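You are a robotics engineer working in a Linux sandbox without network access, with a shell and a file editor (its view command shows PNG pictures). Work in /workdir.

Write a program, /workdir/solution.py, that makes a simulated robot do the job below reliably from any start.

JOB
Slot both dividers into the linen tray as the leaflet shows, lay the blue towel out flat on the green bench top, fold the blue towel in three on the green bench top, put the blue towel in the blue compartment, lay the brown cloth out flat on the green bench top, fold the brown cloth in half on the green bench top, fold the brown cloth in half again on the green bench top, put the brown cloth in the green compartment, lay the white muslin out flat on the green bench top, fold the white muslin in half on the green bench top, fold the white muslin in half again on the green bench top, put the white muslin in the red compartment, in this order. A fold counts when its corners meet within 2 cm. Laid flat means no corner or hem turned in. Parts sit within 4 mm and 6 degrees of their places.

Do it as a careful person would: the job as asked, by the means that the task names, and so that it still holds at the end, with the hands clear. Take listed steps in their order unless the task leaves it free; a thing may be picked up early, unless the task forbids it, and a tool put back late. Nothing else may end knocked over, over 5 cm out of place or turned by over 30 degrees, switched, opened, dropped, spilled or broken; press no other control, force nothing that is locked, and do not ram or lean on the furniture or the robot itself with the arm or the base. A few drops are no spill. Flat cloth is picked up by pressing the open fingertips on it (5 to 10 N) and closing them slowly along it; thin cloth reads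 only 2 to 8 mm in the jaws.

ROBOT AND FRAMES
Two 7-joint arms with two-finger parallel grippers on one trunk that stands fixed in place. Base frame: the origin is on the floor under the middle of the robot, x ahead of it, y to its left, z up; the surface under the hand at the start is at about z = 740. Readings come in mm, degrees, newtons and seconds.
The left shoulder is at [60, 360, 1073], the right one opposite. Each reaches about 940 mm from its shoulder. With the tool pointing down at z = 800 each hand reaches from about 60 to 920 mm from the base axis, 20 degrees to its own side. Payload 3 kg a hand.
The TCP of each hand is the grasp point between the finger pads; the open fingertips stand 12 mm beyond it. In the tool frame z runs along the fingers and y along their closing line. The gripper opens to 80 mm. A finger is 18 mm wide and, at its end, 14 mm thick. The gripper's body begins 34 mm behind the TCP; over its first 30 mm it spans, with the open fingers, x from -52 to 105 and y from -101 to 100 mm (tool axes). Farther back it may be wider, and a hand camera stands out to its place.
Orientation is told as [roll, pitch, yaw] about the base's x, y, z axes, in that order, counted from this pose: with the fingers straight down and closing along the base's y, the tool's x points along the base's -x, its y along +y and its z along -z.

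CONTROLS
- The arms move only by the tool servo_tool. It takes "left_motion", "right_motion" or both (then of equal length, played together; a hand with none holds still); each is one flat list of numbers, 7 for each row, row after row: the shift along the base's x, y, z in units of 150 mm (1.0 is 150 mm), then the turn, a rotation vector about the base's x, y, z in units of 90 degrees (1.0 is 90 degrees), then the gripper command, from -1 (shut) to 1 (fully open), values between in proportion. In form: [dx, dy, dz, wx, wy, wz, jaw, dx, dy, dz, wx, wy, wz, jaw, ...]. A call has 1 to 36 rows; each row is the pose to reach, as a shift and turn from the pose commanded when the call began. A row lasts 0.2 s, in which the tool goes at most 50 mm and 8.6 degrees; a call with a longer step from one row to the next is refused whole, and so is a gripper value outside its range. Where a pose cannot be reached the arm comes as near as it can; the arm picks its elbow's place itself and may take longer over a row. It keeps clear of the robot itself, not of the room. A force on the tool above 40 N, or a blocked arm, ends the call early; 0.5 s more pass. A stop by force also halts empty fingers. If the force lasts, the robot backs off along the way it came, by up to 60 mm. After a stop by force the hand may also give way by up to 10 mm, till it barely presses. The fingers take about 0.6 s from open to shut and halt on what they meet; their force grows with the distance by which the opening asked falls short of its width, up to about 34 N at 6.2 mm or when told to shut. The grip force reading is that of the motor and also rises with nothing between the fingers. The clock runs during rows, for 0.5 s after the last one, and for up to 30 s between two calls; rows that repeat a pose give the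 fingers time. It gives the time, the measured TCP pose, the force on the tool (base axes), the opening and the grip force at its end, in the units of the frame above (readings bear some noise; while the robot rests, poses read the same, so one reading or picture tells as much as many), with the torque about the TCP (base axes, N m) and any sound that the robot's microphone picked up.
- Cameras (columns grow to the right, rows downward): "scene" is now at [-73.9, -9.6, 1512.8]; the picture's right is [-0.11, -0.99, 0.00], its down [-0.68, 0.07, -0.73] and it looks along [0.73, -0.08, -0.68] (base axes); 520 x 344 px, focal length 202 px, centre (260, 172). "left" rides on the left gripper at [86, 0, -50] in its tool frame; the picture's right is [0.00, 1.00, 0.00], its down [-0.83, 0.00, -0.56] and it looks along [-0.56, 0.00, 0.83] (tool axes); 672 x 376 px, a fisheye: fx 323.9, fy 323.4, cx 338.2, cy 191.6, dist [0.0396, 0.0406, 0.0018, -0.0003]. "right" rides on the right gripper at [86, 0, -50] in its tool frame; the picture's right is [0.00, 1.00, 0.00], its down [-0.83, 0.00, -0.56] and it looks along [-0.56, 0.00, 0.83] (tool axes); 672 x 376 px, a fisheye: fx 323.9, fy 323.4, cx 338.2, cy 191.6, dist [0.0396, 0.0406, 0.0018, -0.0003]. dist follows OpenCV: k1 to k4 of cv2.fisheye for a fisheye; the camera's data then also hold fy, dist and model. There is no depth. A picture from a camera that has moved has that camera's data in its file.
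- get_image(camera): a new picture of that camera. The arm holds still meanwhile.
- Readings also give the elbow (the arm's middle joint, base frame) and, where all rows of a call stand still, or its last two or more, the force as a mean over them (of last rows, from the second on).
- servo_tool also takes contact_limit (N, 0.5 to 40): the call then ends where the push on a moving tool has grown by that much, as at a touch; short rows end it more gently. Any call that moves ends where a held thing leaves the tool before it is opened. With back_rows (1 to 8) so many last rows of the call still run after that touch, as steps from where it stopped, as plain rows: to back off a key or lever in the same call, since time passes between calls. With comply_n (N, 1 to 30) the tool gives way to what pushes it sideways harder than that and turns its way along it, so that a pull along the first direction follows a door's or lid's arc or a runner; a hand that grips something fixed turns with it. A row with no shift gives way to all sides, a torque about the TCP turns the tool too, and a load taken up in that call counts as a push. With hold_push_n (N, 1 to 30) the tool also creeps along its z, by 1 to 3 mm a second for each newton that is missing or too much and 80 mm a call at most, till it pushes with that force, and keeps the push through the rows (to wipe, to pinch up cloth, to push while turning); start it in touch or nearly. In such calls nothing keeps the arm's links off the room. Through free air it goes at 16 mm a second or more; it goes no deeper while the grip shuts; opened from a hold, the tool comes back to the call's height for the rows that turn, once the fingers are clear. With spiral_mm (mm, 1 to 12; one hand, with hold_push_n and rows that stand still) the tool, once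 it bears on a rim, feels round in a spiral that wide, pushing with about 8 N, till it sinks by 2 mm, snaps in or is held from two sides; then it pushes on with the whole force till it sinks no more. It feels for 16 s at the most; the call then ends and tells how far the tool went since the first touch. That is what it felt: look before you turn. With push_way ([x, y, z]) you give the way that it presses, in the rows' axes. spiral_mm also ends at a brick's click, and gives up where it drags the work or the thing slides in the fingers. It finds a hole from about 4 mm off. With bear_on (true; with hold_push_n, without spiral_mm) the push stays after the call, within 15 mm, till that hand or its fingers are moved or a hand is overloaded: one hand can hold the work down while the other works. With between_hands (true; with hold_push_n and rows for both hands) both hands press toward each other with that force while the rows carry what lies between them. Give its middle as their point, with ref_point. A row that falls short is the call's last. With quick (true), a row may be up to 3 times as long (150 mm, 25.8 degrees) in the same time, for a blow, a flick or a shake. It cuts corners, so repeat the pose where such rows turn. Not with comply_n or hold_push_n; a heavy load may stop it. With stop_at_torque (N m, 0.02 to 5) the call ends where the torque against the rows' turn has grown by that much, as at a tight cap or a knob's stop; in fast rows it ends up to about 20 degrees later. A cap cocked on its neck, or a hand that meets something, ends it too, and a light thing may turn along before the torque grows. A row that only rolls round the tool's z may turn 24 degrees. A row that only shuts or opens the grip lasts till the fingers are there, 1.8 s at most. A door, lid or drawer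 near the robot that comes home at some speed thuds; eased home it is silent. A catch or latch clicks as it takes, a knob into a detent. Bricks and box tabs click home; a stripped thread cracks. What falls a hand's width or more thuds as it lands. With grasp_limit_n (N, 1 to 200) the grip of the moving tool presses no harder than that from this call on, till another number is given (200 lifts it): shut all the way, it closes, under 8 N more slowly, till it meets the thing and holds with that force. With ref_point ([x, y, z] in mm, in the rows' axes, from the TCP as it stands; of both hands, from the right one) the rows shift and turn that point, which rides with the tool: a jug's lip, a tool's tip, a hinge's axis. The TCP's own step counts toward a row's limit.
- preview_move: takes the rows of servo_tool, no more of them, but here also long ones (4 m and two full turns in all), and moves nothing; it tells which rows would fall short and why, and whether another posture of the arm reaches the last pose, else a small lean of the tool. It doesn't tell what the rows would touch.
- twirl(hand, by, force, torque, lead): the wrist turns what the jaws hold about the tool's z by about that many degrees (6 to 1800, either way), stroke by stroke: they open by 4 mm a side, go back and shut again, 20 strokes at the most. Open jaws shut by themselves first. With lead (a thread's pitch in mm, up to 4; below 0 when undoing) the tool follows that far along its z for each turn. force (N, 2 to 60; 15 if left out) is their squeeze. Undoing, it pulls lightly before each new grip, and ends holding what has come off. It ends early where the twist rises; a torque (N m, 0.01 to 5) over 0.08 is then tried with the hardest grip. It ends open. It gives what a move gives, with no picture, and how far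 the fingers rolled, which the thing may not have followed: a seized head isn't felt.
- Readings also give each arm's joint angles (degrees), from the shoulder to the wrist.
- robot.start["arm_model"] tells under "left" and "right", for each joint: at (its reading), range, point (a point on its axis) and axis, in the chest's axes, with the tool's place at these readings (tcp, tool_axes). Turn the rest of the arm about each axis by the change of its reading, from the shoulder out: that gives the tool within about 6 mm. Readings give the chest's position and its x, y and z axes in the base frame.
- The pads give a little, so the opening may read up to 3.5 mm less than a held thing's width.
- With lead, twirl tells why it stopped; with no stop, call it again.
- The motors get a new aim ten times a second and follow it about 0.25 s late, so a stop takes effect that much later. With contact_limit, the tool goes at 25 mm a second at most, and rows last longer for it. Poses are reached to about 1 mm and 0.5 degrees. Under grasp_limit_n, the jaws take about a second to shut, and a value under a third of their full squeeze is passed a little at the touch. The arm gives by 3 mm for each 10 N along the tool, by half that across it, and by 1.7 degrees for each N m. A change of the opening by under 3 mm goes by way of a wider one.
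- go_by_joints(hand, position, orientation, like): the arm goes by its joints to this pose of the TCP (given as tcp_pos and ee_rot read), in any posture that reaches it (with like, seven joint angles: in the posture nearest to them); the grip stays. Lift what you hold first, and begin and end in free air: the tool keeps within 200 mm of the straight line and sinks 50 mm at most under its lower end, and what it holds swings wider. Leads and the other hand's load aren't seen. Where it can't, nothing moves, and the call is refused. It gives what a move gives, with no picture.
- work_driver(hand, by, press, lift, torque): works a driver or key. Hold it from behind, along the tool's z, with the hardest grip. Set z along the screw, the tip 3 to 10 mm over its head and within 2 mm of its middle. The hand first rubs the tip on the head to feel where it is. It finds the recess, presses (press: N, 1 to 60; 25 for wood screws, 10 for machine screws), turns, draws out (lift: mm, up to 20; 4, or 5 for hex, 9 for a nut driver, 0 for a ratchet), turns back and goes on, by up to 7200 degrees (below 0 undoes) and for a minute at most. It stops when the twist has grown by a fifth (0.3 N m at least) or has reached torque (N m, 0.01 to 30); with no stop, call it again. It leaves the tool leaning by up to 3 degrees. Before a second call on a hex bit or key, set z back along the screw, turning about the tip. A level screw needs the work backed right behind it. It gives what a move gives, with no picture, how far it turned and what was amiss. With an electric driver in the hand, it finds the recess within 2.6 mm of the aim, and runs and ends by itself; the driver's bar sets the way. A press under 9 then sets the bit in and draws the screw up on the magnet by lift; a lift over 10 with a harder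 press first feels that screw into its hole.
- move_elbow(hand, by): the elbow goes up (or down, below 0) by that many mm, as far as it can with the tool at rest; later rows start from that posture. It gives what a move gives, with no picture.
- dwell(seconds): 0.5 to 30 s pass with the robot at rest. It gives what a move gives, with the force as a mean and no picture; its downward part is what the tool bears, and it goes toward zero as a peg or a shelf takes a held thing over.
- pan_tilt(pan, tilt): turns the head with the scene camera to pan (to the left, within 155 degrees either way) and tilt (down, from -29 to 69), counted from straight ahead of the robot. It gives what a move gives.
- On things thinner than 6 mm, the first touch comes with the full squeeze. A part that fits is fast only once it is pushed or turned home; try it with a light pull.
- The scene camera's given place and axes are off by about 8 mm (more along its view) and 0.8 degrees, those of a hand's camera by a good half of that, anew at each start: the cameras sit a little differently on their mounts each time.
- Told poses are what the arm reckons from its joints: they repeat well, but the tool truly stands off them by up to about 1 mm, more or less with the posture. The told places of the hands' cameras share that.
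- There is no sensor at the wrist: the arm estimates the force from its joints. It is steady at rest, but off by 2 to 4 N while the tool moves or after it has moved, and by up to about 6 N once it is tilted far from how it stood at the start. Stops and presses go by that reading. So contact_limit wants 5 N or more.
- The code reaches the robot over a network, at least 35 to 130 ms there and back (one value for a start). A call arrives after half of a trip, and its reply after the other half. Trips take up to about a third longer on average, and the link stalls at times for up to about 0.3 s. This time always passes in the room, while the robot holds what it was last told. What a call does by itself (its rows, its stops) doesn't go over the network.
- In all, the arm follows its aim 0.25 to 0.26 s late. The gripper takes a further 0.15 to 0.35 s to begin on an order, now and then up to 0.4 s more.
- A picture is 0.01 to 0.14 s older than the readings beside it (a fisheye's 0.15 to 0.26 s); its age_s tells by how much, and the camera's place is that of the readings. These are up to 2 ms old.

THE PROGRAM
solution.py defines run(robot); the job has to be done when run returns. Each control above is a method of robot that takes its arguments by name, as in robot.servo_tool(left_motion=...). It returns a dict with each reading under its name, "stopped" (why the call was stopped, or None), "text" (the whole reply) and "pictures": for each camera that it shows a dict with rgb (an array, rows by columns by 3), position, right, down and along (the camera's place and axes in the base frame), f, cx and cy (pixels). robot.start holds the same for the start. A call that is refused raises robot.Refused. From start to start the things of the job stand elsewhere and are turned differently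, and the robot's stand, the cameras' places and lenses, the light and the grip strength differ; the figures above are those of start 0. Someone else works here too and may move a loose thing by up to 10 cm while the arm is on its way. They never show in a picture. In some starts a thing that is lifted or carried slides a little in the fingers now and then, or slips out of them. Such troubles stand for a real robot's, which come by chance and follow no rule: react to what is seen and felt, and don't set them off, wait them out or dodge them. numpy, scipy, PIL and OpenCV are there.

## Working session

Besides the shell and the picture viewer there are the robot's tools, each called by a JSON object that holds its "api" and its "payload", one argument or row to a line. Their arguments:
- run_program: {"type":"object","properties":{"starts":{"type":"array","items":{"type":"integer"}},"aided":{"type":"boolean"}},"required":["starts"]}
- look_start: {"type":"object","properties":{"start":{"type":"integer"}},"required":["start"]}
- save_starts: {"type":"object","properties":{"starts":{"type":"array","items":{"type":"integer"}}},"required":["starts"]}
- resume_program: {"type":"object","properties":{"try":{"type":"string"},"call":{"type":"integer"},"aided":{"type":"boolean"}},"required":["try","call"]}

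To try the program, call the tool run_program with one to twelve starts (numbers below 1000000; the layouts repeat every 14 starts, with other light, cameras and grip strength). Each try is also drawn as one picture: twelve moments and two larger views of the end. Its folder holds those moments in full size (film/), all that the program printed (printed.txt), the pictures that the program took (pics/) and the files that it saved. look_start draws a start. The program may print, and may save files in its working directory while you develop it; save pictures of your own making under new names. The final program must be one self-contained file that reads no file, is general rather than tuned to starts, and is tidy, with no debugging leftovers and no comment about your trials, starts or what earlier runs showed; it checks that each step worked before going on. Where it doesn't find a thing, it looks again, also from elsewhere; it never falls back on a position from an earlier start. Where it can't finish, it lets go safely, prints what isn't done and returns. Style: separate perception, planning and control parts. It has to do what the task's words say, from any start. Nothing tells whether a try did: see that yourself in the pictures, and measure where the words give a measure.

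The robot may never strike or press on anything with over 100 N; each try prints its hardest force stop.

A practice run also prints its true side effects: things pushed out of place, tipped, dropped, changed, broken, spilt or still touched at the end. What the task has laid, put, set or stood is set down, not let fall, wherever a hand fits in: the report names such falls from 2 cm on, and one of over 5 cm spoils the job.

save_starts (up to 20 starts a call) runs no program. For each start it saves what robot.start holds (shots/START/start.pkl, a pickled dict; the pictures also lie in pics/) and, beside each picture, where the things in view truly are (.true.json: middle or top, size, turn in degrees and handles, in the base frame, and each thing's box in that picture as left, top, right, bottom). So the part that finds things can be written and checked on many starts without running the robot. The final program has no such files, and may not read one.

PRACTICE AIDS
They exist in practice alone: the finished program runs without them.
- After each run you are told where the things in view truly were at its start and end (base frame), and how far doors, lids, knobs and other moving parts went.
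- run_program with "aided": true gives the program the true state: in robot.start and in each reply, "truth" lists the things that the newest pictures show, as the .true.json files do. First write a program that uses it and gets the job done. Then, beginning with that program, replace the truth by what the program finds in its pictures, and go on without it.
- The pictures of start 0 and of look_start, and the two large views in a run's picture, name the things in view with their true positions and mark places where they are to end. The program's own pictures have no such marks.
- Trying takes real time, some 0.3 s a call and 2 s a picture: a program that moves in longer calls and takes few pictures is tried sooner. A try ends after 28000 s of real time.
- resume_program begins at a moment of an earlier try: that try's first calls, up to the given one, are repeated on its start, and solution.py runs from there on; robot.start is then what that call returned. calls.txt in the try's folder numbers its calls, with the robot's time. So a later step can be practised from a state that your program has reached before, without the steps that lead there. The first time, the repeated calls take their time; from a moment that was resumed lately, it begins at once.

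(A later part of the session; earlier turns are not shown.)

```bash
cd /workdir; cat dev/p5a_job.py; cat dev/p3d_fallen.py; grep -l "did not find" runs/036*/printed.txt runs/035*/printed.txt runs/034*/printed.txt
```

```text
# ----------------------------------------------------------------------------------------------
# The job
# ----------------------------------------------------------------------------------------------

class Workplace:
    """The robot, and where the bench and the tray stand."""

    def __init__(self, robot):
        self.arms = Arms(robot)
        self.eyes = Eyes(robot, self.arms)
        self.tray = self.bench = self.clear_spot = None

    def survey(self):
        """Find the bench and the tray, and learn how the cameras sit on the hands."""
        for x, aside, tilt in ((600, 0, 20), (520, 120, 28), (600, -120, 20)):
            first = self.eyes.views_from({"left": camera_pose((x, 200 + aside, 1200), 0, tilt),
                                          "right": camera_pose((x, -400 - aside, 1200), 0, tilt)})
            for hand, view in first.items():
                self.eyes.cameras[hand].learn_cast(view)
            tray, bench = spot_tray(first["right"]), spot_bench(first["left"])
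            if tray and bench:
                break
        else:
            raise GiveUp("the tray or the bench is not to be seen")
        views = list(first.values())
        for poses in survey_poses(tray, bench):
            views += self.eyes.views_from(poses).values()
        self.tray, self.bench, error = calibrate(views, list(self.eyes.cameras.values()), tray, bench)
        log("survey", self.tray, self.bench, error, [c.mount for c in self.eyes.cameras.values()])  # DEV
        __import__("pickle").dump((self.tray.__dict__, self.bench.__dict__, {h: c.__dict__ for h, c in self.eyes.cameras.items()}), open("cal.pkl", "wb"))  # DEV
        if error > 1.0:
            raise Setback("the views of the tray do not agree")
        self.arms.travel({"left": waiting_pose("left")})

    def report(self, news):
        print(f"{self.arms.clock:5.0f} s  {news}")

    def persist(self, step, tries, recover=None):
        """Run a step till it meets no setback; the last try's setback is passed on."""
        for _ in range(tries - 1):
            try:
                return step()
            except Setback as setback:
                log("SETBACK", setback)  # DEV
                self.report(f"Trying again: {setback}.")
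                self.arms.let_go()
                if recover:
                    recover()
        return step()

    def view_from(self, pose):
        return self.eyes.views_from({"right": pose})["right"]

    def look_at_tray(self, pose):
        """Bring the tray's frame up to date, and give the view."""
        view = self.view_from(pose)
        tray = find_tray(view, self.tray)
        if tray is None:
            wide = self.view_from(camera_pose(at_height(self.tray.origin, BENCH_Z + 430), 180.0, 5.0))
            self.tray = find_tray(wide, self.tray) or self.tray
            view = self.view_from(pose)
            tray = find_tray(view, self.tray)
        self.tray = tray or self.tray
        log("tray", self.tray, truth("linen tray"))  # DEV
        return view

    def look_into_tray(self, local):
        """Like look_at_tray, from above a place in the tray's frame."""
        return self.look_at_tray(camera_pose(at_height(self.tray.world(local), BENCH_Z + 330), -90.0, 3.0))


class DividerWork:
    """Takes one divider from the bench and slots it into the tray."""
    CARRYING_Z = BENCH_Z + 130

    def __init__(self, place, divider):
        self.place, self.arms, self.divider = place, place.arms, divider
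        self.handled, self.heights = False, itertools.cycle((240, 275))

    def run(self):
        self.place.persist(self.try_once, 10)
        self.place.report(f"The {self.divider.name} sits in its slots.")

    def try_once(self):
        place, divider = self.place, self.divider
        if self.handled:
            view = place.look_at_tray(pose_beside(place.tray))
            if sits_in_slots(view, divider, place.tray):
                return
            if stands_over_slots(view, divider, place.tray):
                self.take_out()
        rough = self.search()
        place.look_at_tray(pose_above(place.tray.world(divider.place), 240, divider))
        frame = self.find_standing(rough)
        if frame is None:
            self.stand_up(rough)
            frame = self.find_standing(self.search())
        if frame is None:
            raise Setback(f"the {divider.name} does not stand")
        place.clear_spot = place.clear_spot or frame
        self.handled = True
        self.insert(frame, self.take(divider_grasp(divider, frame)))
        if not sits_in_slots(place.look_at_tray(pose_beside(place.tray)), divider, place.tray):
            raise Setback(f"the {divider.name} does not sit in its slots")
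        log("SEATED", truth(divider.name))  # DEV

    def search(self):
        """Where the divider roughly is, standing or lying."""
        place, divider = self.place, self.divider
        for local in ((30 + divider.turn, 300), (0, 30), (100, 500), (-50, 330), (100, 700), (0, -200)):
            view = place.view_from(pose_above(place.tray.world(local), 380, divider))
            rough = (spot_divider(view, divider, place.tray, place.bench)
                     or spot_lying_divider(view, divider, place.tray, place.bench))
            log("rough", rough)  # DEV
            if rough:
                return rough
        raise Setback(f"the {divider.name} is not to be seen")

    def find_standing(self, rough):
        place = self.place
        view = place.view_from(pose_above(rough.origin, next(self.heights), self.divider))
        frame = find_divider(view, self.divider, place.tray, place.bench)
        log("fine", frame, truth(self.divider.name))  # DEV
        return frame

    def find_lying(self, rough):
        place = self.place
        yaw = jaw_yaw("right", rough.origin, rough.yaw + 90.0, 90.0)
        view = place.view_from(camera_pose(at_height(rough.origin, BENCH_Z + 320), yaw, 3.0))
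        frame = spot_lying_divider(view, self.divider, place.tray, place.bench)
        log("lying", frame, truth(self.divider.name))  # DEV
        if frame is None:
            raise Setback(f"the {self.divider.name} is no longer where it was")
        return frame

    def take(self, grasp):
        if grasp is None:
            raise GiveUp(f"the {self.divider.name} is out of reach")
        above = grasp.but(position=grasp.position - 50 * grasp.axes[:, 2])
        self.arms.travel({"right": above}, BENCH_Z + 100)
        if self.arms.follow({"right": [grasp]}, GENTLE, settle=1, contact_limit=15):
            raise Setback(f"the fingers came down on something beside the {self.divider.name}")
        self.arms.shut(["right"])
        if not 6 < self.arms.width("right") < 13:
            raise Setback(f"the fingers missed the {self.divider.name}")
        return grasp.but(opening=0.0)

    def insert(self, frame, grasp):
        arms, tray = self.arms, self.place.tray
        seat = moved_with(grasp, frame, divider_place(self.divider, tray), TRAY_FLOOR_Z - BENCH_Z)
        over, *entering = insertion_path(self.divider, seat, tray)
        lifted = grasp.but(position=grasp.position - 20 * grasp.axes[:, 2]).at_z(self.CARRYING_Z)
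        arms.go({"right": [lifted, over.at_z(self.CARRYING_Z), over]}, settle=1)
        arms.follow({"right": entering}, CREEP, settle=1, contact_limit=14)
        log("entered", arms.pose["right"].position - entering[-1].position)  # DEV
        arms.follow({"right": [entering[-1].at_z(seat.position[2] - 8)]}, SLOW, contact_limit=8)
        log("sunk", arms.pose["right"].position - seat.position)  # DEV
        if arms.width("right") < 6:
            raise Setback(f"the {self.divider.name} slipped from the fingers")
        if arms.pose["right"].position[2] > seat.position[2] + 9:
            self.put_back(frame, grasp)
            raise Setback(f"the {self.divider.name} did not find its slots")
        arms.set_openings({"right": [36.0]})
        arms.go({"right": [arms.pose["right"].shifted(up=60)]})

    def take_out(self):
        """Put a divider back that stands askew over its slots."""
        frame = divider_place(self.divider, self.place.tray)
        grasp = divider_grasp(self.divider, frame)
        self.take(grasp and grasp.shifted(up=17))
        self.put_back(frame, grasp)
        self.arms.let_go()

    def put_back(self, frame, grasp):
        """Stand the divider where the long one stood; pressing it down also levels it."""
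        arms, spot = self.arms, self.place.clear_spot or Frame(self.place.tray.world((0.0, 240.0)), self.place.tray.yaw)
        back = drawn_into_reach("right", moved_with(grasp, frame, spot))
        arms.go({"right": [arms.pose["right"].at_z(self.CARRYING_Z), back.at_z(self.CARRYING_Z), back.shifted(up=35)]})
        arms.follow({"right": [back.shifted(up=-15)]}, SLOW, contact_limit=18)

    def stand_up(self, rough):
        """Stand a fallen divider up. Its faces can be taken only where it juts over the bench's edge."""
        arms, frame = self.arms, self.lay_at_edge(*self.take_lying(rough))
        grasp, standing = overhang_grasp(self.divider, frame)
        before = grasp.but(position=grasp.position - 40 * grasp.axes[:, 2])
        arms.travel({"right": before.shifted(up=90)})
        arms.go({"right": [before, grasp]}, GENTLE, settle=1)
        arms.follow({"right": [grasp.but(opening=0.0)]}, settle=2, grasp_limit_n=12)
        arms.follow({"right": [grasp.shifted((3.0, 0.0), up=18).but(opening=0.0)]}, CREEP)
        arms.follow({"right": [arms.pose["right"]]}, grasp_limit_n=200)
        arms.shut(["right"])
        peek(arms, ["right"], "regrasp"); scene(self.place, self.divider.name, "regrasp")  # DEV
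        if not 6 < arms.width("right") < 13:
            Handling(arms).leave_edge(["right"])
            raise Setback(f"the fingers missed the {self.divider.name} at the bench's edge")
        arms.go({"right": [standing.shifted((90.0, 0.0)).at_z(self.CARRYING_Z)]}, GENTLE)
        self.put_back(frame, standing)
        arms.let_go()
        self.place.report(f"The {self.divider.name} had fallen over, and is stood up.")

    def take_lying(self, rough):
        """Take a lying divider by its long edges, sliding it free if need be. Gives its frame and the grasp."""
        arms, divider, tray = self.arms, self.divider, self.place.tray
        for _ in range(4):
            frame = rough = self.find_lying(rough)
            grasp = lying_grasp(divider, frame, tray)
            path = None if grasp else freeing_path(divider, frame, tray)
            if path is None:
                break
            Handling(arms).shove({"right": path}, 12.0)
            rough = Frame(path[-1].xy, frame.yaw)
        if grasp is None:
            raise Setback(f"the {divider.name} lies where it cannot be taken")
        arms.travel({"right": grasp.shifted(up=70)})
        arms.go({"right": [grasp.shifted(up=45)]}, GENTLE)
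        self.touch_down(grasp)
        arms.shut(["right"])
        if abs(arms.width("right") - DIVIDER_HEIGHT) > 5:
            raise Setback(f"the fingers missed the lying {divider.name}")
        return frame, grasp

    def lay_at_edge(self, frame, grasp):
        """Lay the divider down so that it juts over the bench's edge. Gives its frame there."""
        arms, goal = self.arms, overhanging_place(self.place.bench)
        laid = moved_with(grasp, frame, goal)
        inside = laid.shifted((25.0, 0.0))
        arms.go({"right": [arms.pose["right"].at_z(self.CARRYING_Z), inside.shifted((60.0, 0.0)).at_z(self.CARRYING_Z),
                           inside.shifted(up=45), laid.shifted(up=12)]}, STEADY)
        self.touch_down(laid)
        arms.set_openings({"right": [62.0]})
        arms.go({"right": [arms.pose["right"].shifted(up=70)]})
        scene(self.place, self.divider.name, "laid at edge")  # DEV
        return goal

    def touch_down(self, pose):
        """Sink till the hand touches, and ease off, so that the fingers can move."""
        self.arms.follow({"right": [pose.shifted(up=-4)]}, SLOW, contact_limit=7)
        self.arms.go({"right": [self.arms.pose["right"].shifted(up=1.5)]})


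# Standing a fallen divider up: how far it juts over the bench's edge, where, and the hand's pitch there
DIVIDER_OVERHANG, REGRASP_Y, REGRASP_PITCH = 16.0, -40.0, 72.0


def over_walls(frame, half_length, across, tray):
    """How much of an area lies over the tray's walls or the long divider's place.

    It reaches that far along the frame's x, and spans these distances to both of its sides.
    """
    area = Grid(-half_length, half_length, *across, 3.0).xy
    local = np.abs(tray.local(frame.world(np.array([area, -area]))))
    out = local.max(axis=-1)
    return np.mean((out < TRAY_HALF + 2) & ((out > TRAY_INNER_HALF - 2) | (local[..., 1] < 7)))


def lying_grasp(divider, frame, tray):
    """The right hand's pose for taking a lying divider by its long edges.

    None if the upright hand does not reach it, or a finger finds no room.
    """
    yaw = jaw_yaw("right", frame.origin, frame.yaw, 135.0)
    grasps = (Pose(at_height(frame.origin + offset * heading(yaw), BENCH_Z + FINGERTIP), yaw, opening=60.0)
              for offset in divider.holds)
    return next((grasp for grasp in grasps if in_reach("right", grasp, 2.0) and grasp.xy[0] > 545
                 and over_walls(Frame(grasp.xy, yaw), 14.0, (22.0, 62.0), tray) == 0), None)


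def freeing_path(divider, frame, tray):
    """The right hand's poses for sliding a lying divider the least way to where it can be taken; or None."""
    def slid(shift):
        return Frame(frame.origin + shift, frame.yaw)

    def jam(shift):
        return over_walls(slid(shift), divider.length / 2, (0.0, DIVIDER_HEIGHT / 2), tray)

    start = best_pinch(pinch_options("right", frame.origin, frame.yaw, 0.0, 90, BENCH_Z + 16), 135.0)
    shifts = (length * heading(way) for length in (20, 35, 55, 80, 110, 150, 200) for way in range(180, 540, 30))
    for shift in shifts if start else ():
        if (all(lying_grasp(divider, slid(share * shift), tray) for share in (0.75, 1.0))
                and max(jam(share * shift) for share in (0.25, 0.5, 0.75, 1.0)) <= 1.5 * jam(0 * shift)):
            return [start, start.shifted(shift)]
    return None


def overhanging_place(bench):
    """The frame in which a lying divider juts over the bench's edge."""
    x = edge_x(bench, REGRASP_Y) - DIVIDER_OVERHANG + DIVIDER_HEIGHT / 2
    return Frame(np.array([x, REGRASP_Y]), bench.yaw + 90.0)


def overhang_grasp(divider, frame):
    """The right hand's pose for taking such a divider by its faces, and the pose in which it would stand."""
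    xy = frame.world([divider.holds[0], 0.0])
    grasp = hem_pose("right", at_height(xy - [DIVIDER_HEIGHT / 2 - 2.5, 0.0], BENCH_Z + 9), REGRASP_PITCH, opening=40.0)
    return grasp, Pose(at_height(xy, BENCH_Z + DIVIDER_HEIGHT - 3), frame.yaw, opening=0.0)
runs/036_start110/printed.txt
```

```bash
cd /workdir; cat dev/p2b_tray.py; cat dev/p0_head.py
```

```text
# The tray's frame: x runs from the red compartment to the green one, the blue one lies at -y.
PATCHES = {"red patch": (-PATCH_FAR, -PATCH_NEAR, PATCH_NEAR, PATCH_FAR),
           "green patch": (PATCH_NEAR, PATCH_FAR, PATCH_NEAR, PATCH_FAR),
           "blue patch": (-PATCH_FAR, PATCH_FAR, -PATCH_FAR, -PATCH_NEAR)}


def spot_tray(view):
    """The tray's rough frame from two neighbouring floor patches, or None."""
    grid = Grid(400, 1200, -1000, 700, 4.0)
    points = grid.points(TRAY_FLOOR_Z)
    middles = {}
    for name, (x0, x1, y0, y1) in PATCHES.items():
        least = 0.4 * (x1 - x0) * (y1 - y0) / grid.step ** 2
        parts = blobs(opened(view.coloured(points, name, 0.2), 3), least)
        middles[name] = [grid.xy[part].mean(axis=0) for part in parts]
    for other, direction in (("green patch", 0.0), ("blue patch", -63.4)):
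        apart = COMPARTMENT_MIDDLE * (2.0 if other == "green patch" else np.sqrt(5.0))
        for red, middle in itertools.product(middles["red patch"], middles[other]):
            if abs(dist(red, middle) - apart) < 30:
                turned = Frame(red, bearing(middle - red) - direction)
                return Frame(turned.world([COMPARTMENT_MIDDLE, -COMPARTMENT_MIDDLE]), turned.yaw)
    return None


def match_tray(view, tray, search):
    """Match the edges of the floor patches: first those that run along x, then those along y."""
    eye = tray.local(view.position)
    wall_share = (TRAY_RIM_Z - TRAY_FLOOR_Z) / (view.position[2] - TRAY_FLOOR_Z)
    matches = []
    for axis, (name, box) in itertools.product((0, 1), PATCHES.items()):
        local, normals = along_edges(box_edges(*box)[axis::2], 9.0)
        beyond = local + 2.0 * normals
        clear = np.abs(beyond + wall_share * (eye - beyond)).max(axis=1) < TRAY_INNER_HALF
        matches.append(EdgeMatch(view, tray, TRAY_FLOOR_Z, local[clear], normals[clear],
                                 name, "wood", search))
    return matches


def floor_in_sight(view, grid, tray):
    """For each floor patch and for the bench round the tray, where no wall hides it from a view."""
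    points = grid.points(TRAY_FLOOR_Z)
    ends = tray.local(np.array([view.slid_to(points, z) for z in (BENCH_Z, TRAY_FLOOR_Z + DIVIDER_HEIGHT)]))
    floors = {name: np.all((ends > (x0, y0)) & (ends < (x1, y1)), axis=(0, -1))
              for name, (x0, x1, y0, y1) in PATCHES.items()}
    floors["bench"] = np.all(np.abs(ends) > TRAY_HALF + 4, axis=0).any(axis=-1)
    shown = view.sample(points)[1]
    return {name: floor & shown for name, floor in floors.items()}


def on_green_top(bench, xy):
    ahead, left = np.moveaxis(bench.local(xy), -1, 0)
    return (ahead > 4) & (left < -4) & (left > 4 - BENCH_WIDTH)


def spot_bench(view):
    """The frame at the near left corner of the green top, x pointing away; or None."""
    grid = Grid(350, 950, -500, 900, 3.0)
    parts = blobs(opened(view.coloured(grid.points(BENCH_Z), "bench", 0.085), 3), 4000)
    if not parts:
        return None
    green = grid.xy[parts[0]]

    def corner(yaw):
        turned = Frame(np.zeros(2), yaw)
        local = turned.local(green)
        near, left = np.percentile(local[:, 0], 0.2), np.percentile(local[:, 1], 99.9)
        return np.sum(local[:, 0] < near + 15), Frame(turned.world([near, left]), yaw)

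    return max(map(corner, np.arange(-20, 20.1, 0.5)), key=lambda c: c[0])[1]


def match_bench(view, bench, search):
    local, normals = along_edges([((0, 0), (0, -1100)), ((550, 0), (0, 0))], 12.0)
    near = np.linalg.norm(bench.world(local) - view.position[:2], axis=1) < 550
    return [EdgeMatch(view, bench, BENCH_Z, local[near], normals[near], "bench", "wood", search)]


def calibrate(views, cameras, tray, bench):
    """Fit the cameras' mounts, the tray and the bench to the edges in many views.

    The mounts are written into `cameras`. Also gives the median error in pixels.
    """
    mount_spread = np.tile(Camera.MOUNT_SPREAD, len(cameras))

    def unpack(p):
        for camera, mount in zip(cameras, np.split(p[6:], len(cameras))):
            camera.mount = mount
        return Frame(p[0:2], p[2]), Frame(p[3:5], p[5])

    def errors(p):
        tray, bench = unpack(p)
        return np.concatenate([m.errors(tray) for m in on_tray]
                              + [m.errors(bench) for m in on_bench] + [0.3 * p[6:] / mount_spread])

    p = np.concatenate([tray.origin, [tray.yaw], bench.origin, [bench.yaw]]
                       + [camera.mount for camera in cameras])
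    for search in (20.0, 8.0, 3.0):
        tray, bench = unpack(p)
        on_tray = [m for view in views for m in match_tray(view, tray, search)]
        on_bench = [m for view in views for m in match_bench(view, bench, search)]
        p = robust_fit(errors, p, search / 8)
    return (*unpack(p), float(np.median(np.abs(errors(p)))))


def fit_frame(frame, match):
    """Refine a frame by the edges that `match(frame, search)` finds.

    Also gives, for each match, how many of its points agree.
    """
    for search in (14.0, 14.0, 6.0, 2.5):
        matches, start = match(frame, search), np.append(frame.origin, frame.yaw)

        def errors(p):
            return np.concatenate([m.errors(Frame(p[:2], p[2])) for m in matches]
                                  + [0.2 * (p - start)])

        p = robust_fit(errors, start, search / 6)
        frame = Frame(p[:2], p[2])
    return frame, np.array([np.sum(np.abs(m.errors(frame)) < 1.2) for m in matches])


def find_tray(view, last_seen):
    """The tray's exact frame; None unless its edges agree in both directions."""
    def support(fit):
        return fit[1].reshape(2, -1).sum(axis=1).min()

    starts = filter(None, (last_seen, spot_tray(view)))
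    best = max((fit_frame(start, partial(match_tray, view)) for start in starts), key=support)
    log("support", support(best))  # DEV
    return best[0] if support(best) >= 20 else None


def best_match(grid, raster, length, pattern, least):
    """The frame in which a pattern fits a raster best, or None if it scores less than `least`.

    `pattern(beyond, across)` gives (weight, area) pairs, from how far points lie beyond the ends
    of a bar of this length, and how far to its side.
    """
    offsets, best = Grid.around((0, 0), 3 * (length // 6 + 14) + 1.5, 3.0).xy + 1.5, (least, None)
    for yaw in np.arange(-90, 90, 2.0):
        along, across = np.abs(np.moveaxis(Frame(np.zeros(2), yaw).local(offsets), -1, 0))
        kernel = sum(weight * area / area.sum() for weight, area in pattern(along - length / 2, across))
        score = cv2.filter2D(raster.astype(np.float32), -1, kernel, borderType=cv2.BORDER_CONSTANT)
        if score.max() > best[0]:
            best = score.max(), Frame(grid.xy[score > score.max() - 0.005].mean(axis=0), yaw)
    log("match", best)  # DEV
    return best[1]


def spot_divider(view, divider, tray, bench):
    """The rough frame of a divider that stands on the bench, x along it; or None."""
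    def pattern(beyond, across):
        return ((1, (beyond < 0) & (across < 3.5)), (-1, (beyond < 0) & (np.abs(across - 27) < 4)),
                (-1, (np.abs(beyond - 26) < 10) & (across < 5)))

    grid = Grid(500, 1100, -900, 600, 3.0)
    points = grid.points(BENCH_Z + DIVIDER_HEIGHT / 2)
    wood = on_green_top(bench, grid.xy) & view.coloured(points, "wood", 0.25)
    for z in (BENCH_Z, TRAY_RIM_Z):
        wood &= np.abs(tray.local(view.slid_to(points, z))).max(axis=-1) > TRAY_HALF + 4
    return best_match(grid, wood, divider.length, pattern, 0.6)


def spot_lying_divider(view, divider, tray, bench):
    """The frame of a divider that lies on its side on the bench, or in or on the tray; or None.

    Wood counts for it and all else against it, except where there is wood anyway.
    """
    def pattern(beyond, across):
        outside = np.maximum(beyond, across - DIVIDER_HEIGHT / 2)
        return ((1, outside < 0), (-0.4, (outside > 1) & (outside < 11)))

    grid = Grid(440, 1040, -900, 600, 3.0)
    points = grid.points(BENCH_Z + DIVIDER_THICKNESS + 2)
    floors = floor_in_sight(view, grid, tray)
    floors["bench"] &= on_green_top(bench, grid.xy) & (grid.xy[..., 0] < BACK_LIMIT + 30)
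    evidence = np.any(list(floors.values()), axis=0) * (2.0 * view.coloured(points, "wood", 0.25) - 1)
    return best_match(grid, evidence, divider.length, pattern, 1.0)


def match_divider(view, divider, frame, search):
    """Match the sides of a standing divider: of each the lower edge if it is in sight."""
    eye, matches = frame.local(view.position), []
    for side in (-1, 1):
        ends = side * np.array([(1, 1), (-1, 1)]) * (divider.length / 2, DIVIDER_THICKNESS / 2)
        local, normals = along_edges([ends], 6.0)
        plain = np.abs(local[:, 0]) > 16
        z = BENCH_Z if (eye - local[0]) @ normals[0] > 0 else BENCH_Z + DIVIDER_HEIGHT
        matches.append(EdgeMatch(view, frame, z, local[plain], normals[plain], "wood", "bench", search))
    return matches


def slid_to_ends(view, divider, frame):
    """The frame, slid along a standing divider till its ends show best; None if neither shows."""
    step, half = 0.5, divider.length / 2
    along = np.arange(-half - 45, half + 45.1, step)
    top = frame.world(np.stack(np.meshgrid(along, (-2.0, 0.0, 2.0)), axis=-1))
    rgb, shown = view.sample(at_height(top, BENCH_Z + DIVIDER_HEIGHT))
    wood = np.array(TINT["wood"])
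    share = (np.clip(2.5 * (view.tint(rgb) @ wood) / (wood @ wood) - 0.45, 0.0, 1.0) * shown).mean(axis=0)

    def contrast(shift):
        beyond = np.abs(along - shift) - half
        return share[(beyond < 0) & (beyond > -14)].mean() - 0.7 * share[(beyond > 0) & (beyond < 7)].mean()

    shift = max(np.arange(-36, 36.1, step), key=contrast)
    return Frame(frame.world([shift, 0.0]), frame.yaw) if contrast(shift) > 0.5 else None


def find_divider(view, divider, tray, bench):
    """The exact frame of a standing divider, from a view from above it; or None."""
    rough = spot_divider(view, divider, tray, bench)
    if rough is None:
        return None
    frame, agreeing = fit_frame(rough, partial(match_divider, view, divider))
    log("agreeing", agreeing)  # DEV
    return slid_to_ends(view, divider, frame) if agreeing.sum() >= divider.length / 6 else None


def hides_floor(view, divider, tray, beyond):
    """For both halves of a divider's place, how much of the floor patch behind it is hidden.

    It is looked at from the red compartment's side, past a line that far beyond the top's middle.
    """
    frame = Frame(tray.world(divider.place), tray.yaw + divider.turn)
    along = np.outer((-1, 1), np.linspace(0.15, 0.33, 12) * divider.length)
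    local = np.stack([along, np.full_like(along, -beyond)], axis=-1)
    rgb, shown = view.sample(at_height(frame.world(local), TRAY_FLOOR_Z + DIVIDER_HEIGHT))
    return 1 - np.mean(shown & (view.mismatch(rgb, "green patch" if divider.turn else "blue patch") < 0.25), axis=1)


def stands_over_slots(view, divider, tray):
    return hides_floor(view, divider, tray, 0.0).min() > 0.7


def sits_in_slots(view, divider, tray):
    """Whether the divider stands in its place, and no higher than it should."""
    return stands_over_slots(view, divider, tray) and hides_floor(view, divider, tray, DIVIDER_THICKNESS + 1).max() < 0.5
"""Fit the dividers into the linen tray, then spread, fold and stow three cloths.

Lengths are in mm, angles in degrees, forces in N; places are in the robot's base frame.
The file has four parts: geometry, perception, planning and control. The job follows them.
"""
import itertools
from contextlib import suppress
from dataclasses import dataclass, replace
from functools import partial

import cv2
import numpy as np
from scipy import ndimage
from scipy.optimize import least_squares
from scipy.spatial.transform import Rotation

# The robot
HANDS = ("left", "right")
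SIDE = {"left": 1.0, "right": -1.0}
SHOULDER = {"left": np.array([60.0, 360.0, 1073.0]), "right": np.array([60.0, -360.0, 1073.0])}
WRIST_REACH, WRIST_BEHIND_TCP, WRIST_ASIDE = 715.0, 207.0, 88.0
WRIST_TURN = (-203.0, 113.0)
FINGERTIP, FULLY_OPEN = 12.0, 80.0
GRIPPER_UNDERSIDE = [(x, y, -34.0) for x, half in ((-52, 60), (0, 101), (105, 60)) for y in (-half, half)]
HAND_BALLS = np.array([(0, -70, -62, 36), (0, 70, -62, 36), (0, 0, -70, 52), (75, -35, -60, 36),
                       (75, 35, -60, 36), (0, 0, -140, 58), (0, 0, -215, 62)], float)
CAMERA_IN_TOOL, CAMERA_SQUINT = np.array([86.0, 0.0, -50.0]), 34.0

# The bench, the tray and its dividers
BENCH_Z, BENCH_WIDTH, BENCH_RIM = 740.0, 1176.0, 12.0
BACK_LIMIT = 960.0
TRAY_HALF, TRAY_INNER_HALF = 186.0, 178.0
TRAY_FLOOR_Z, TRAY_RIM_Z = BENCH_Z + 6.0, BENCH_Z + 40.0
PATCH_NEAR, PATCH_FAR = 12.0, 171.0
COMPARTMENT_MIDDLE = 91.5
DIVIDER_THICKNESS, DIVIDER_HEIGHT = 10.0, 42.0


@dataclass(frozen=True)
class Divider:
    """A divider, its place in the tray's frame, and where along it the fingers may hold it."""
    name: str
    length: float
    place: tuple
    turn: float
    holds: tuple


DIVIDERS = (Divider("long divider", 354.0, (0.0, 0.0), 0.0, (28.0, -28.0)),
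            Divider("short divider", 171.0, (0.0, COMPARTMENT_MIDDLE), 90.0, (0, 25, -25, 45, -45)))


@dataclass(frozen=True)
class Cloth:
    """A cloth, its place in the tray's frame, and how far out it is set aside if it is in the way.

    Each fold takes its front over a share of its depth, and some mm on for what the crease takes up.
    """
    name: str
    colour: str
    size: tuple
    folds: tuple
    patch: str
    place: tuple
    parking_x: float = 0.0


IN_THREE, IN_QUARTERS = ((2 / 3, -4.0), (1.0, -2.0)), ((1.0, 6.0), (1.0, -1.0))
CLOTHS = (Cloth("blue towel", "blue", (415.0, 297.0), IN_THREE, "blue patch", (0.0, -COMPARTMENT_MIDDLE)),
          Cloth("brown cloth", "brown", (277.0, 277.0), IN_QUARTERS, "green patch",
                (COMPARTMENT_MIDDLE, COMPARTMENT_MIDDLE), 905.0),
          Cloth("white muslin", "white", (277.0, 277.0), IN_QUARTERS, "red patch",
                (-COMPARTMENT_MIDDLE, COMPARTMENT_MIDDLE), 670.0))
CLOTH_COLOURS = tuple(cloth.colour for cloth in CLOTHS)


def cloths_after(cloth):
    return CLOTHS[CLOTHS.index(cloth) + 1:]
```

```bash
cd /workdir; for k in 1 4 6 9; do echo "== $k"; sed -n 1,32p runs/037_start$k/log.txt | cut -c1-260 | grep -v '^.\{0,10\} J ' ; done
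```

```text
== 1
   .   1    1.7 5 {'quick': True} l[ 670.9  200.2 1131. ][-0. 14. -0.] F[-1. -1.  1.] w80.1 g0 r[ 670.9 -400.  1130.9][ 0. 14. -0.] F[-2. -1.  1.] w80.1 g0 
   .   4    4.3 8 {'quick': True} l[667.9 319.5 999.6][  0.   0. -75.] F[0. 0. 0.] w80.1 g0 r[ 713.  -321.5  979.1][ -0.   0. -80.] F[ 1. -1.  0.] w80.1 g0 
   .   7    7.4 11 {'quick': True} l[ 631.   308.1 1000.2][-0.  0. 86.] F[-0.  0.  0.] w80.1 g0 r[ 736.7 -545.1  983.2][-1.  4. 76.] F[-2. -0. -1.] w80.1 g0 
   .   8    8.7 3 {'quick': True} l[628.7 306.7 999.5][ 0.  0. 99.] F[ 0. -1.  0.] w80.1 g0 r[ 738.5 -565.1  982.4][-0.  5. 90.] F[-1. -1. -0.] w80.1 g0 
   .  11   11.9 12 {'quick': True} l[ 657.8   57.4 1050.4][  0.   0. -50.] F[-1. -0.  0.] w80.1 g0 r[ 723.9 -382.9 1010.2][  0.   0. 150.] F[-1. -1. -1.] w80.1 g0 
   .  14   14.2 7 {'quick': True} l[663.8 250.9 840.9][  0.  14. -90.] F[-1. -0.  0.] w80.1 g0 r[ 658.6 -180.4  850.2][ 0. 14. 90.] F[-1.  0. -0.] w80.1 g0 
   .  17   16.5 7 {'quick': True} l[424.2 252.9 840.3][  0.  14. -90.] F[-0. -0. -0.] w80.1 g0 r[ 417.4 -181.   840.8][-0. 14. 90.] F[ 0.  1. -2.] w80.1 g0 
[ 19    16s w   36] survey Frame(origin=array([ 755.7, -473.6]), yaw=np.float64(-0.05500663581335006)) Frame(origin=array([539.9, 493.2]), yaw=np.float64(-0.0097726034348707)) 0.16011895976187085 [array([-2. , -3.6, -0.3, -0.4, -0.1, -0.5,  0.2, -0. ]), array(
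   .  20   20.9 10 {'quick': True} l[ 568.4  540.  1128.2][ 0. 16. -0.] F[-0. -2.  1.] w80.1 g0 r[ 417.2 -180.5  840.6][-0. 14. 90.] F[ 1. -1.  1.] w80.1 g0 
   .  21   23.8 8 {'quick': True} l[ 568.6  540.  1128.1][ 0. 16. -0.] F[-0. -0.  2.] w80.1 g0 r[ 505.3 -245.5  850.1][-55.  -0.  90.] F[ 0.  1. -1.] w0.0 g32 
   .  22   25.0 3  r[ 515.3 -224.5  799.7][-55.  -0.  90.] F[-1.  2. -1.] w0.0 g32 
[ 22    25s w   43] J [ -10.    22.1   27.3  147.3 -154.3   46.4   72.3] 
   .  23   26.4 3  r[ 454.6 -225.4  800.7][-65.   0.  90.] F[-1.  2.  0.] w0.0 g32 
[ 23    26s w   44] J [  -6.2   21.1   29.7  160.2 -154.    68.1   79.1] 
   .  24   27.2 1  r[ 463.3 -225.   817.5][-58.   0.  90.] F[-3.  1. -1.] w0.0 g32 
[ 24    27s w   46] J [  -8.6   14.6   30.5  157.6 -152.    52.2   76.8] 
   .  25   28.5 3  r[ 488.2 -225.4  842.2][-42.  -0.  90.] F[-1.  2. -0.] w0.0 g32 
[ 25    28s w   47] J [ -11.9   11.1   27.1  147.2 -142.6   22.8   62.8] 
   .  26   30.1 4  r[ 532.5 -224.9  859.8][-18.   0.  90.] F[-1.  0. -1.] w0.0 g32 
[ 26    30s w   48] J [-12.5  12.9  21.7 144.8 -55.6   9.1 -27.9] 
   .  27   31.8 4  r[ 621.2 -224.9  868.9][-14.  -0.  90.] F[-0.  0.  0.] w0.0 g32 
[ 27    32s w   50] J [-18.7  23.   29.8 128.9 -38.7  20.9 -47.4] 
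   .  28   33.4 5  r[ 664.4 -225.1  855.4][20. -0. 90.] F[-0.  1.  1.] w0.0 g32 
[ 28    33s w   53] J [-16.9  44.7  34.8  91.8 -19.8  71.1 -66.2] 
   .  29   34.4 2  r[ 693.3 -223.8  842.6][28.  0. 90.] F[-2. -1. -0.] w0.0 g32 
[ 29    34s w   54] J [-10.6  56.3  32.1  71.3 -19.2  86.4 -68.6] 
   .  30   35.4 1  r[ 707.2 -226.3  829.4][28.  0. 90.] F[-1. -1.  1.] w0.0 g32 
[ 30    35s w   55] J [ -8.8  60.2  31.   65.4 -19.9  87.9 -69.5] 
[ 30    35s w   55] J end [ -8.8  60.2  31.   65.4 -19.9  87.9 -69.5]
   .  31   37.2 6 {'quick': True} l[ 569.   539.9 1128.4][ 0. 16. -0.] F[0. 0. 0.] w80.1 g0 r[ 762.1 -130.4 1034.3][ 0. 29. 90.] F[-0. -1.  1.] w80.1 g0 
[ 32    37s w   60] match (np.float32(1.0), Frame(origin=array([ 767.6, -245.4]), yaw=np.float64(-2.0)))
[ 32    37s w   60] rough Frame(origin=array([ 767.6, -245.4]), yaw=np.float64(-2.0))
== 4
   .   1    1.6 5 {'quick': True} l[ 671.2  199.8 1131.2][ 0. 14. -0.] F[-1.  2.  1.] w79.9 g0 r[ 671.7 -400.2 1130.8][ 0. 14. -0.] F[-4. -0. -0.] w79.9 g0 
   .   4    4.0 8 {'quick': True} l[670.2 209.2 999.6][  0.   0. -75.] F[-0.  1. -1.] w79.9 g0 r[ 713.7 -413.8  979.9][  0.   0. -80.] F[-1.  2. -0.] w79.9 g0 
   .   7    6.9 11 {'quick': True} l[636.7 198.  999.7][-0. -0. 86.] F[-1.  2. -2.] w79.9 g0 r[ 735.8 -637.9  982.8][-2.  4. 76.] F[-1.  2. -2.] w79.9 g0 
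   .   8    8.1 3 {'quick': True} l[633.2 196.6 999.8][ -0.   0. 100.] F[-0.  1. -1.] w79.9 g0 r[ 735.3 -658.3  982. ][ 0.  5. 90.] F[-1.  0. -0.] w79.9 g0 
   .  11   11.1 12 {'quick': True} l[ 662.7  -53.6 1050.2][  0.   0. -50.] F[ 0.  0. -2.] w79.9 g0 r[ 723.4 -477.1 1010.4][  0.  -0. 150.] F[ 0. -1. -1.] w79.9 g0 
   .  14   13.2 7 {'quick': True} l[667.8 140.  840.5][  0.  14. -90.] F[-1.  2. -0.] w79.9 g0 r[ 659.  -272.3  849.9][ 0. 14. 90.] F[-1.  0. -1.] w79.9 g0 
   .  17   15.3 7 {'quick': True} l[428.2 140.9 841.1][ -0.  14. -90.] F[-0.  2. -2.] w79.9 g0 r[ 420.4 -271.3  841.3][ 0. 14. 90.] F[-1.  0. -0.] w79.9 g0 
[ 19    15s w   37] survey Frame(origin=array([ 755.2, -575.3]), yaw=np.float64(-0.09741013431917166)) Frame(origin=array([540.1, 390.6]), yaw=np.float64(-0.0689358098405662)) 0.1719584465829088 [array([-1.4,  0.7, -4.5,  0.2,  0.6,  0.2, -0.1,  0.2]), array([
   .  20   20.1 10 {'quick': True} l[ 568.5  540.2 1128.2][-0. 16. -0.] F[ 1.  1. -1.] w79.9 g0 r[ 420.  -271.2  841. ][ 0. 14. 90.] F[-0.  1. -1.] w79.9 g0 
   .  21   22.5 8 {'quick': True} l[ 568.7  540.2 1127.8][-0. 16. -0.] F[1. 1. 0.] w79.9 g0 r[ 785.6 -224.4 1035.4][ 0. 29. 90.] F[-3.  4.  1.] w79.9 g0 
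[ 22    22s w   47] match (np.float32(0.99841267), Frame(origin=array([ 782. , -346.5]), yaw=np.float64(-6.0)))
[ 22    22s w   47] rough Frame(origin=array([ 782. , -346.5]), yaw=np.float64(-6.0))
   .  23   25.1 6 {'quick': True} l[ 568.6  540.1 1127.9][-0. 16. -0.] F[-1.  1. -1.] w79.9 g0 r[ 754.9 -523.9  894.3][-0. 29. 90.] F[-0.  0. -1.] w79.9 g0 
[ 24    25s w   52] support 71
[ 24    25s w   52] tray Frame(origin=array([ 755.3, -575.4]), yaw=np.float64(-0.08886217035294945)) {'centre': [756.0, -575.0, 760.0], 'yaw': -90.0, 'tilt': 0}
   .  25   26.8 5 {'quick': True} l[ 568.7  539.7 1128.2][-0. 16. -0.] F[ 0.  2. -2.] w79.9 g0 r[ 782.  -295.5  894.4][ 0. 29. 90.] F[-1.  2.  2.] w79.9 g0 
[ 26    27s w   56] match (np.float32(0.97619045), Frame(origin=array([ 782., -345.]), yaw=np.float64(-6.0)))
[ 26    27s w   56] agreeing [54 54]
[ 26    27s w   56] fine Frame(origin=array([ 780.2, -345.4]), yaw=np.float64(-5.780556404321685)) {'centre': [781.0, -344.0, 761.0], 'yaw': -96.0, 'tilt': 0}
   .  27   29.8 9 {'quick': True} l[ 569.   540.5 1128.4][-0. 16. -0.] F[ 0.  2. -1.] w79.9 g0 r[ 752.  -342.6  823.2][ -0.   0. 174.] F[-0.  2. -1.] w42.1 g0 
   .  28   32.5 4 {'contact_limit': 15} r[ 753.2 -342.7  772.9][ -0.  -0. 174.] F[-2.  1.  0.] w42.1 g0 
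   .  29   33.9 1  r[ 753.2 -342.8  772.9][ -0.  -0. 174.] F[-2.  1. -0.] w9.7 g43 
   .  30   36.6 11  r[ 724.1 -575.9  835.4][  0.  -3. 180.] F[-1.  0. -1.] w9.7 g42 
   .  31   44.4 36 {'contact_limit': 14} r[ 731.6 -574.8  803.3][  -0.   -1. -180.] F[-2.  3.  2.] w9.7 g43 
   .  32   45.7 4 {'contact_limit': 14} r[ 731.4 -576.   798.7][   0.    0. -180.] F[-1. -0.  2.] w9.7 g43 
[ 32    46s w   86] entered [ 1.1 -0.6  0.7]
   .  33   46.7 3 {'contact_limit': 8} r[ 731.3 -575.9  798.7][   0.    0. -180.] F[-1. -0. -1.] w9.7 g43 STOP stopped in row 1 (right hand): the force on the tool changed by as much as was asked; the commanded pose now l
[ 33    47s w   88] sunk [ 4.  -0.5 19.7]
   .  34   49.3 10  r[ 752.4 -342.1  807.9][ -0.   0. 174.] F[-3.  0. -1.] w9.7 g43 
   .  35   51.9 5 {'contact_limit': 18} r[ 753.5 -342.6  772.6][  0.   0. 174.] F[-2.  2. -1.] w9.7 g43 STOP stopped in row 5 (right hand): the force on the tool changed by as much as was asked; the commanded pose now l
[ 35    52s w   96] SETBACK the long divider did not find its slots
   .  36   52.9 2  l[ 569.1  540.3 1131.6][-0. 16. -0.] F[ 0.  0. -1.] w79.9 g0 r[ 752.2 -342.3  775.2][  0.   0. 174.] F[-1.  1. -2.] w39.6 g0 
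== 6
   .   1    1.7 5 {'quick': True} l[ 671.2  200.1 1130.9][ 0. 14. -0.] F[-1.  0. -1.] w80.1 g0 r[ 671.6 -399.9 1130.7][ 0. 14. -0.] F[1. 4. 1.] w80.1 g0 
   .   4    4.3 8 {'quick': True} l[659.2 167.3 999.8][  0.   0. -75.] F[-0. -0.  0.] w80.1 g0 r[ 723.5 -462.   979.9][  0.  -0. -80.] F[0. 3. 0.] w80.1 g0 
   .   7    8.1 11 {'quick': True} l[ 627.4  155.7 1000.2][-0. -0. 85.] F[-0.  0. -0.] w80.1 g0 r[ 747.4 -684.9  983.1][-1.  5. 76.] F[1. 3. 1.] w80.1 g0 
   .   8   10.0 3 {'quick': True} l[623.7 155.  999.7][  0.  -0. 100.] F[-0. -0.  1.] w80.1 g0 r[ 750.1 -706.5  981.9][ 0.  5. 90.] F[0. 2. 0.] w80.1 g0 
   .  11   13.2 12 {'quick': True} l[ 654.4  -95.3 1049.9][ -0.   0. -50.] F[-0. -1.  1.] w80.1 g0 r[ 734.4 -524.9 1010.4][ -0.   0. 150.] F[0. 3. 2.] w80.1 g0 
   .  14   15.5 7 {'quick': True} l[658.   98.4 840.3][  0.  14. -90.] F[-1.  0.  0.] w80.1 g0 r[ 668.9 -320.7  849.8][ 0. 14. 90.] F[-0.  2.  2.] w80.1 g0 
   .  17   17.7 7 {'quick': True} l[417.8  97.4 841.5][ -0.  14. -90.] F[-0.  0. -0.] w80.1 g0 r[ 428.6 -322.4  841. ][-0. 14. 90.] F[-1.  2. -1.] w80.1 g0 
[ 19    18s w   39] survey Frame(origin=array([ 755.8, -624.1]), yaw=np.float64(-0.10049311329900039)) Frame(origin=array([540.5, 342.9]), yaw=np.float64(-0.05698809058699186)) 0.14415639001960745 [array([ 1.5,  1.3,  6.7,  0.1, -0. ,  0. ,  0.1, -0.1]), array
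   .  20   22.2 10 {'quick': True} l[ 569.7  539.3 1128. ][ 0. 16. -0.] F[-1. -2.  0.] w80.1 g0 r[ 428.3 -322.7  841.1][-0. 14. 90.] F[2. 1. 0.] w80.1 g0 
   .  21   24.6 8 {'quick': True} l[ 569.3  539.8 1128.5][ 0. 16. -0.] F[-0. -2.  2.] w80.1 g0 r[ 786.5 -273.6 1034.9][-0. 29. 90.] F[1. 2. 1.] w80.1 g0 
[ 22    25s w   49] match (np.float32(1.0), Frame(origin=array([ 767. , -382.5]), yaw=np.float64(-2.0)))
[ 22    25s w   49] rough Frame(origin=array([ 767. , -382.5]), yaw=np.float64(-2.0))
   .  23   27.1 6 {'quick': True} l[ 569.   540.1 1128. ][ 0. 16. -0.] F[0. 0. 2.] w80.1 g0 r[ 755.2 -573.2  894.5][ 0. 29. 90.] F[0. 2. 2.] w80.1 g0 
[ 24    27s w   54] support 69
[ 24    27s w   54] tray Frame(origin=array([ 755.6, -623.6]), yaw=np.float64(-0.08161518676061971)) {'centre': [756.0, -625.0, 760.0], 'yaw': -90.0, 'tilt': 0}
   .  25   29.1 5 {'quick': True} l[ 569.   539.5 1127.9][ 0. 16. -0.] F[-0. -1. -0.] w80.1 g0 r[ 767.4 -331.   894.7][-0. 29. 90.] F[-0.  2.  1.] w80.1 g0 
[ 26    29s w   58] match (np.float32(0.9347826), Frame(origin=array([ 767., -381.]), yaw=np.float64(-2.0)))
[ 26    29s w   58] agreeing [54 47]
[ 26    29s w   58] fine Frame(origin=array([ 763.9, -381.6]), yaw=np.float64(-2.3382751643759887)) {'centre': [764.0, -382.0, 761.0], 'yaw': -92.0, 'tilt': 0}
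   .  27   32.2 9 {'quick': True} l[ 569.1  539.8 1127.8][ 0. 16. -0.] F[ 0. -0.  0.] w80.1 g0 r[ 736.5 -379.8  822.6][  0.   0. 178.] F[0. 3. 1.] w42.0 g0 
   .  28   34.9 4 {'contact_limit': 15} r[ 735.5 -381.   773.3][  0.   0. 178.] F[-1.  3. -0.] w42.0 g0 
   .  29   36.9 1  r[ 735.6 -381.1  773.4][  0.  -0. 178.] F[1. 3. 0.] w9.6 g32 
   .  30   39.7 11  r[ 724.8 -623.3  835.5][  0.  -3. 180.] F[ 0.  3. -0.] w9.6 g32 
   .  31   47.5 36 {'contact_limit': 14} r[ 732.2 -623.   802.1][ -0.  -1. 180.] F[1. 4. 2.] w9.6 g32 
   .  32   48.9 4 {'contact_limit': 14} r[ 730.9 -624.9  799.2][   0.    0. -180.] F[2. 1. 4.] w9.6 g32 
[ 32    49s w   93] entered [ 0.3 -1.3  1.2]
   .  33   49.9 3 {'contact_limit': 8} r[ 730.6 -624.6  799.2][   0.    1. -180.] F[1. 2. 2.] w9.6 g32 STOP stopped in row 1 (right hand): the force on the tool changed by as much as was asked; the commanded pose now l
[ 33    50s w   95] sunk [ 3.  -1.  20.2]
   .  34   52.6 10  r[ 736.  -379.6  807.6][ -0.  -0. 178.] F[1. 1. 2.] w9.6 g32 
   .  35   55.2 5 {'contact_limit': 18} r[ 736.8 -380.3  773.5][  0.   0. 178.] F[-1.  3.  2.] w9.6 g32 STOP stopped in row 5 (right hand): the force on the tool changed by as much as was asked; the commanded pose now l
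[ 35    55s w  105] SETBACK the long divider did not find its slots
   .  36   56.7 2  l[ 569.4  540.  1131. ][ 0. 16. -0.] F[ 1. -1.  1.] w80.1 g0 r[ 735.5 -380.8  775.9][ -0.   0. 178.] F[ 1.  4. -0.] w39.6 g0 
== 9
   .   1    1.5 4 {'quick': True} l[ 670.7  200.  1130.8][ 0. 14. -0.] F[ 0.  1. -2.] w80.0 g0 r[ 671.7 -400.3 1131.1][-0. 14.  0.] F[-1.  1. -2.] w80.0 g0 
   .   4    4.1 8 {'quick': True} l[ 660.2  314.  1000.3][  0.   0. -75.] F[-2.  1. -1.] w80.0 g0 r[ 719.1 -317.9  979.6][  0.  -0. -80.] F[-0.  1. -0.] w80.0 g0 
   .   7    7.9 11 {'quick': True} l[627.2 302.4 999.7][-0. -0. 86.] F[0. 0. 0.] w80.0 g0 r[ 738.8 -540.5  982. ][-1.  5. 75.] F[ 0.  1. -0.] w80.0 g0 
   .   8    9.9 3 {'quick': True} l[623.8 302.6 999.9][ -0.   0. 100.] F[ 0.  1. -1.] w80.0 g0 r[ 739.8 -564.   983.1][-0.  5. 90.] F[ 1.  1. -1.] w80.0 g0 
   .  11   13.1 12 {'quick': True} l[ 654.9   51.  1050.4][ -0.   0. -50.] F[-1.  0. -1.] w80.0 g0 r[ 728.5 -381.3 1009.9][ -0.   0. 150.] F[-1. -0. -1.] w80.0 g0 
   .  14   15.5 7 {'quick': True} l[658.1 247.  840. ][  0.  14. -90.] F[ 0.  0. -0.] w80.0 g0 r[ 664.3 -176.1  850.9][ 0. 14. 90.] F[ 0.  1. -0.] w80.0 g0 
   .  17   17.8 7 {'quick': True} l[417.5 242.9 840.7][ -0.  14. -90.] F[-1.  1. -2.] w80.0 g0 r[ 424.3 -174.   840.8][ 0. 14. 90.] F[-0.  1.  0.] w80.0 g0 
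[ 19    18s w   39] survey Frame(origin=array([ 755.6, -475. ]), yaw=np.float64(-0.06617155753896588)) Frame(origin=array([541. , 493.8]), yaw=np.float64(-0.07332130063199926)) 0.13079607686323397 [array([ 0.4,  3.7, -1.5,  0. , -0.1,  0.1,  0.2,  0. ]), array
   .  20   22.2 10 {'quick': True} l[ 569.9  540.2 1128.6][ 0. 16.  0.] F[ 0. -0. -1.] w80.0 g0 r[ 423.8 -174.4  840.7][ 0. 14. 90.] F[1. 0. 0.] w80.0 g0 
   .  21   24.9 8 {'quick': True} l[ 569.4  540.  1128.5][ 0. 16.  0.] F[ 0.  1. -2.] w80.0 g0 r[ 767.6 -129.4 1034.6][-0. 29. 90.] F[ 0.  2. -1.] w80.0 g0 
[ 22    25s w   48] match (np.float32(0.98916966), Frame(origin=array([ 740., -234.]), yaw=np.float64(-2.0)))
[ 22    25s w   48] rough Frame(origin=array([ 740., -234.]), yaw=np.float64(-2.0))
   .  23   27.6 7 {'quick': True} l[ 569.5  540.1 1128.7][ 0. 16.  0.] F[-1.  1. -2.] w80.0 g0 r[ 755.2 -424.8  894.3][ 0. 29. 90.] F[ 1.  1. -0.] w80.0 g0 
[ 24    28s w   52] support 78
[ 24    28s w   52] tray Frame(origin=array([ 755.9, -475. ]), yaw=np.float64(0.03181014812788545)) {'centre': [756.0, -475.0, 760.0], 'yaw': -90.0, 'tilt': 0}
   .  25   29.5 5 {'quick': True} l[ 569.2  540.5 1128.6][ 0. 16.  0.] F[-1.  1. -1.] w80.0 g0 r[ 739.9 -182.5  894.7][-0. 29. 90.] F[ 0.  1. -0.] w80.0 g0 
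[ 26    30s w   55] match (np.float32(0.89876), Frame(origin=array([ 743., -234.]), yaw=np.float64(-2.0)))
[ 26    30s w   55] agreeing [48 51]
[ 26    30s w   55] fine Frame(origin=array([ 741.7, -235.3]), yaw=np.float64(-2.476763572245591)) {'centre': [749.0, -235.0, 761.0], 'yaw': -92.0, 'tilt': 0}
   .  27   32.6 9 {'quick': True} l[ 569.3  540.3 1128.6][ 0. 16.  0.] F[-0.  1. -1.] w80.0 g0 r[ 713.6 -234.4  823.1][  0.   0. 178.] F[1. 1. 1.] w42.0 g0 
   .  28   35.4 4 {'contact_limit': 15} r[ 714.3 -233.8  773.2][  0.   0. 178.] F[1. 1. 3.] w42.0 g0 
   .  29   37.3 1  r[ 714.3 -233.9  773.3][  0.   0. 178.] F[1. 0. 3.] w9.7 g31 
   .  30   40.1 11  r[ 725.  -475.2  835.6][  0.  -4. 180.] F[ 1.  2. -1.] w9.7 g31 
   .  31   48.0 36 {'contact_limit': 14} r[ 732.5 -475.3  801.3][ -0.  -0. 180.] F[ 0.  2. -0.] w9.7 g31 
   .  32   49.4 4 {'contact_limit': 14} r[ 731.1 -474.9  798.3][   0.    0. -180.] F[ 1.  0. -0.] w9.7 g31 
[ 32    49s w   88] entered [0.2 0.2 0.3]
   .  33   50.6 3 {'contact_limit': 8} r[ 731.7 -475.   793.2][   0.    0. -180.] F[-0.  0.  1.] w9.7 g31 STOP stopped in row 2 (right hand): the force on the tool changed by as much as was asked; the commanded pose now l
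[ 33    51s w   91] sunk [ 3.8  0.1 14.2]
   .  34   53.2 10  r[ 712.7 -233.1  807.8][ -0.  -0. 178.] F[-1.  0. -1.] w9.7 g31 
   .  35   55.9 5 {'contact_limit': 18} r[ 714.8 -234.   773. ][ -0.  -0. 178.] F[0. 0. 1.] w9.7 g31 STOP stopped in row 5 (right hand): the force on the tool changed by as much as was asked; the commanded pose now l
[ 35    56s w  102] SETBACK the long divider did not find its slots
   .  36   56.9 2  l[ 569.7  540.1 1131.3][ 0. 16.  0.] F[-0.  2. -1.] w80.0 g0 r[ 713.6 -234.9  776. ][ -0.  -0. 178.] F[ 1.  2. -1.] w39.7 g0 
```

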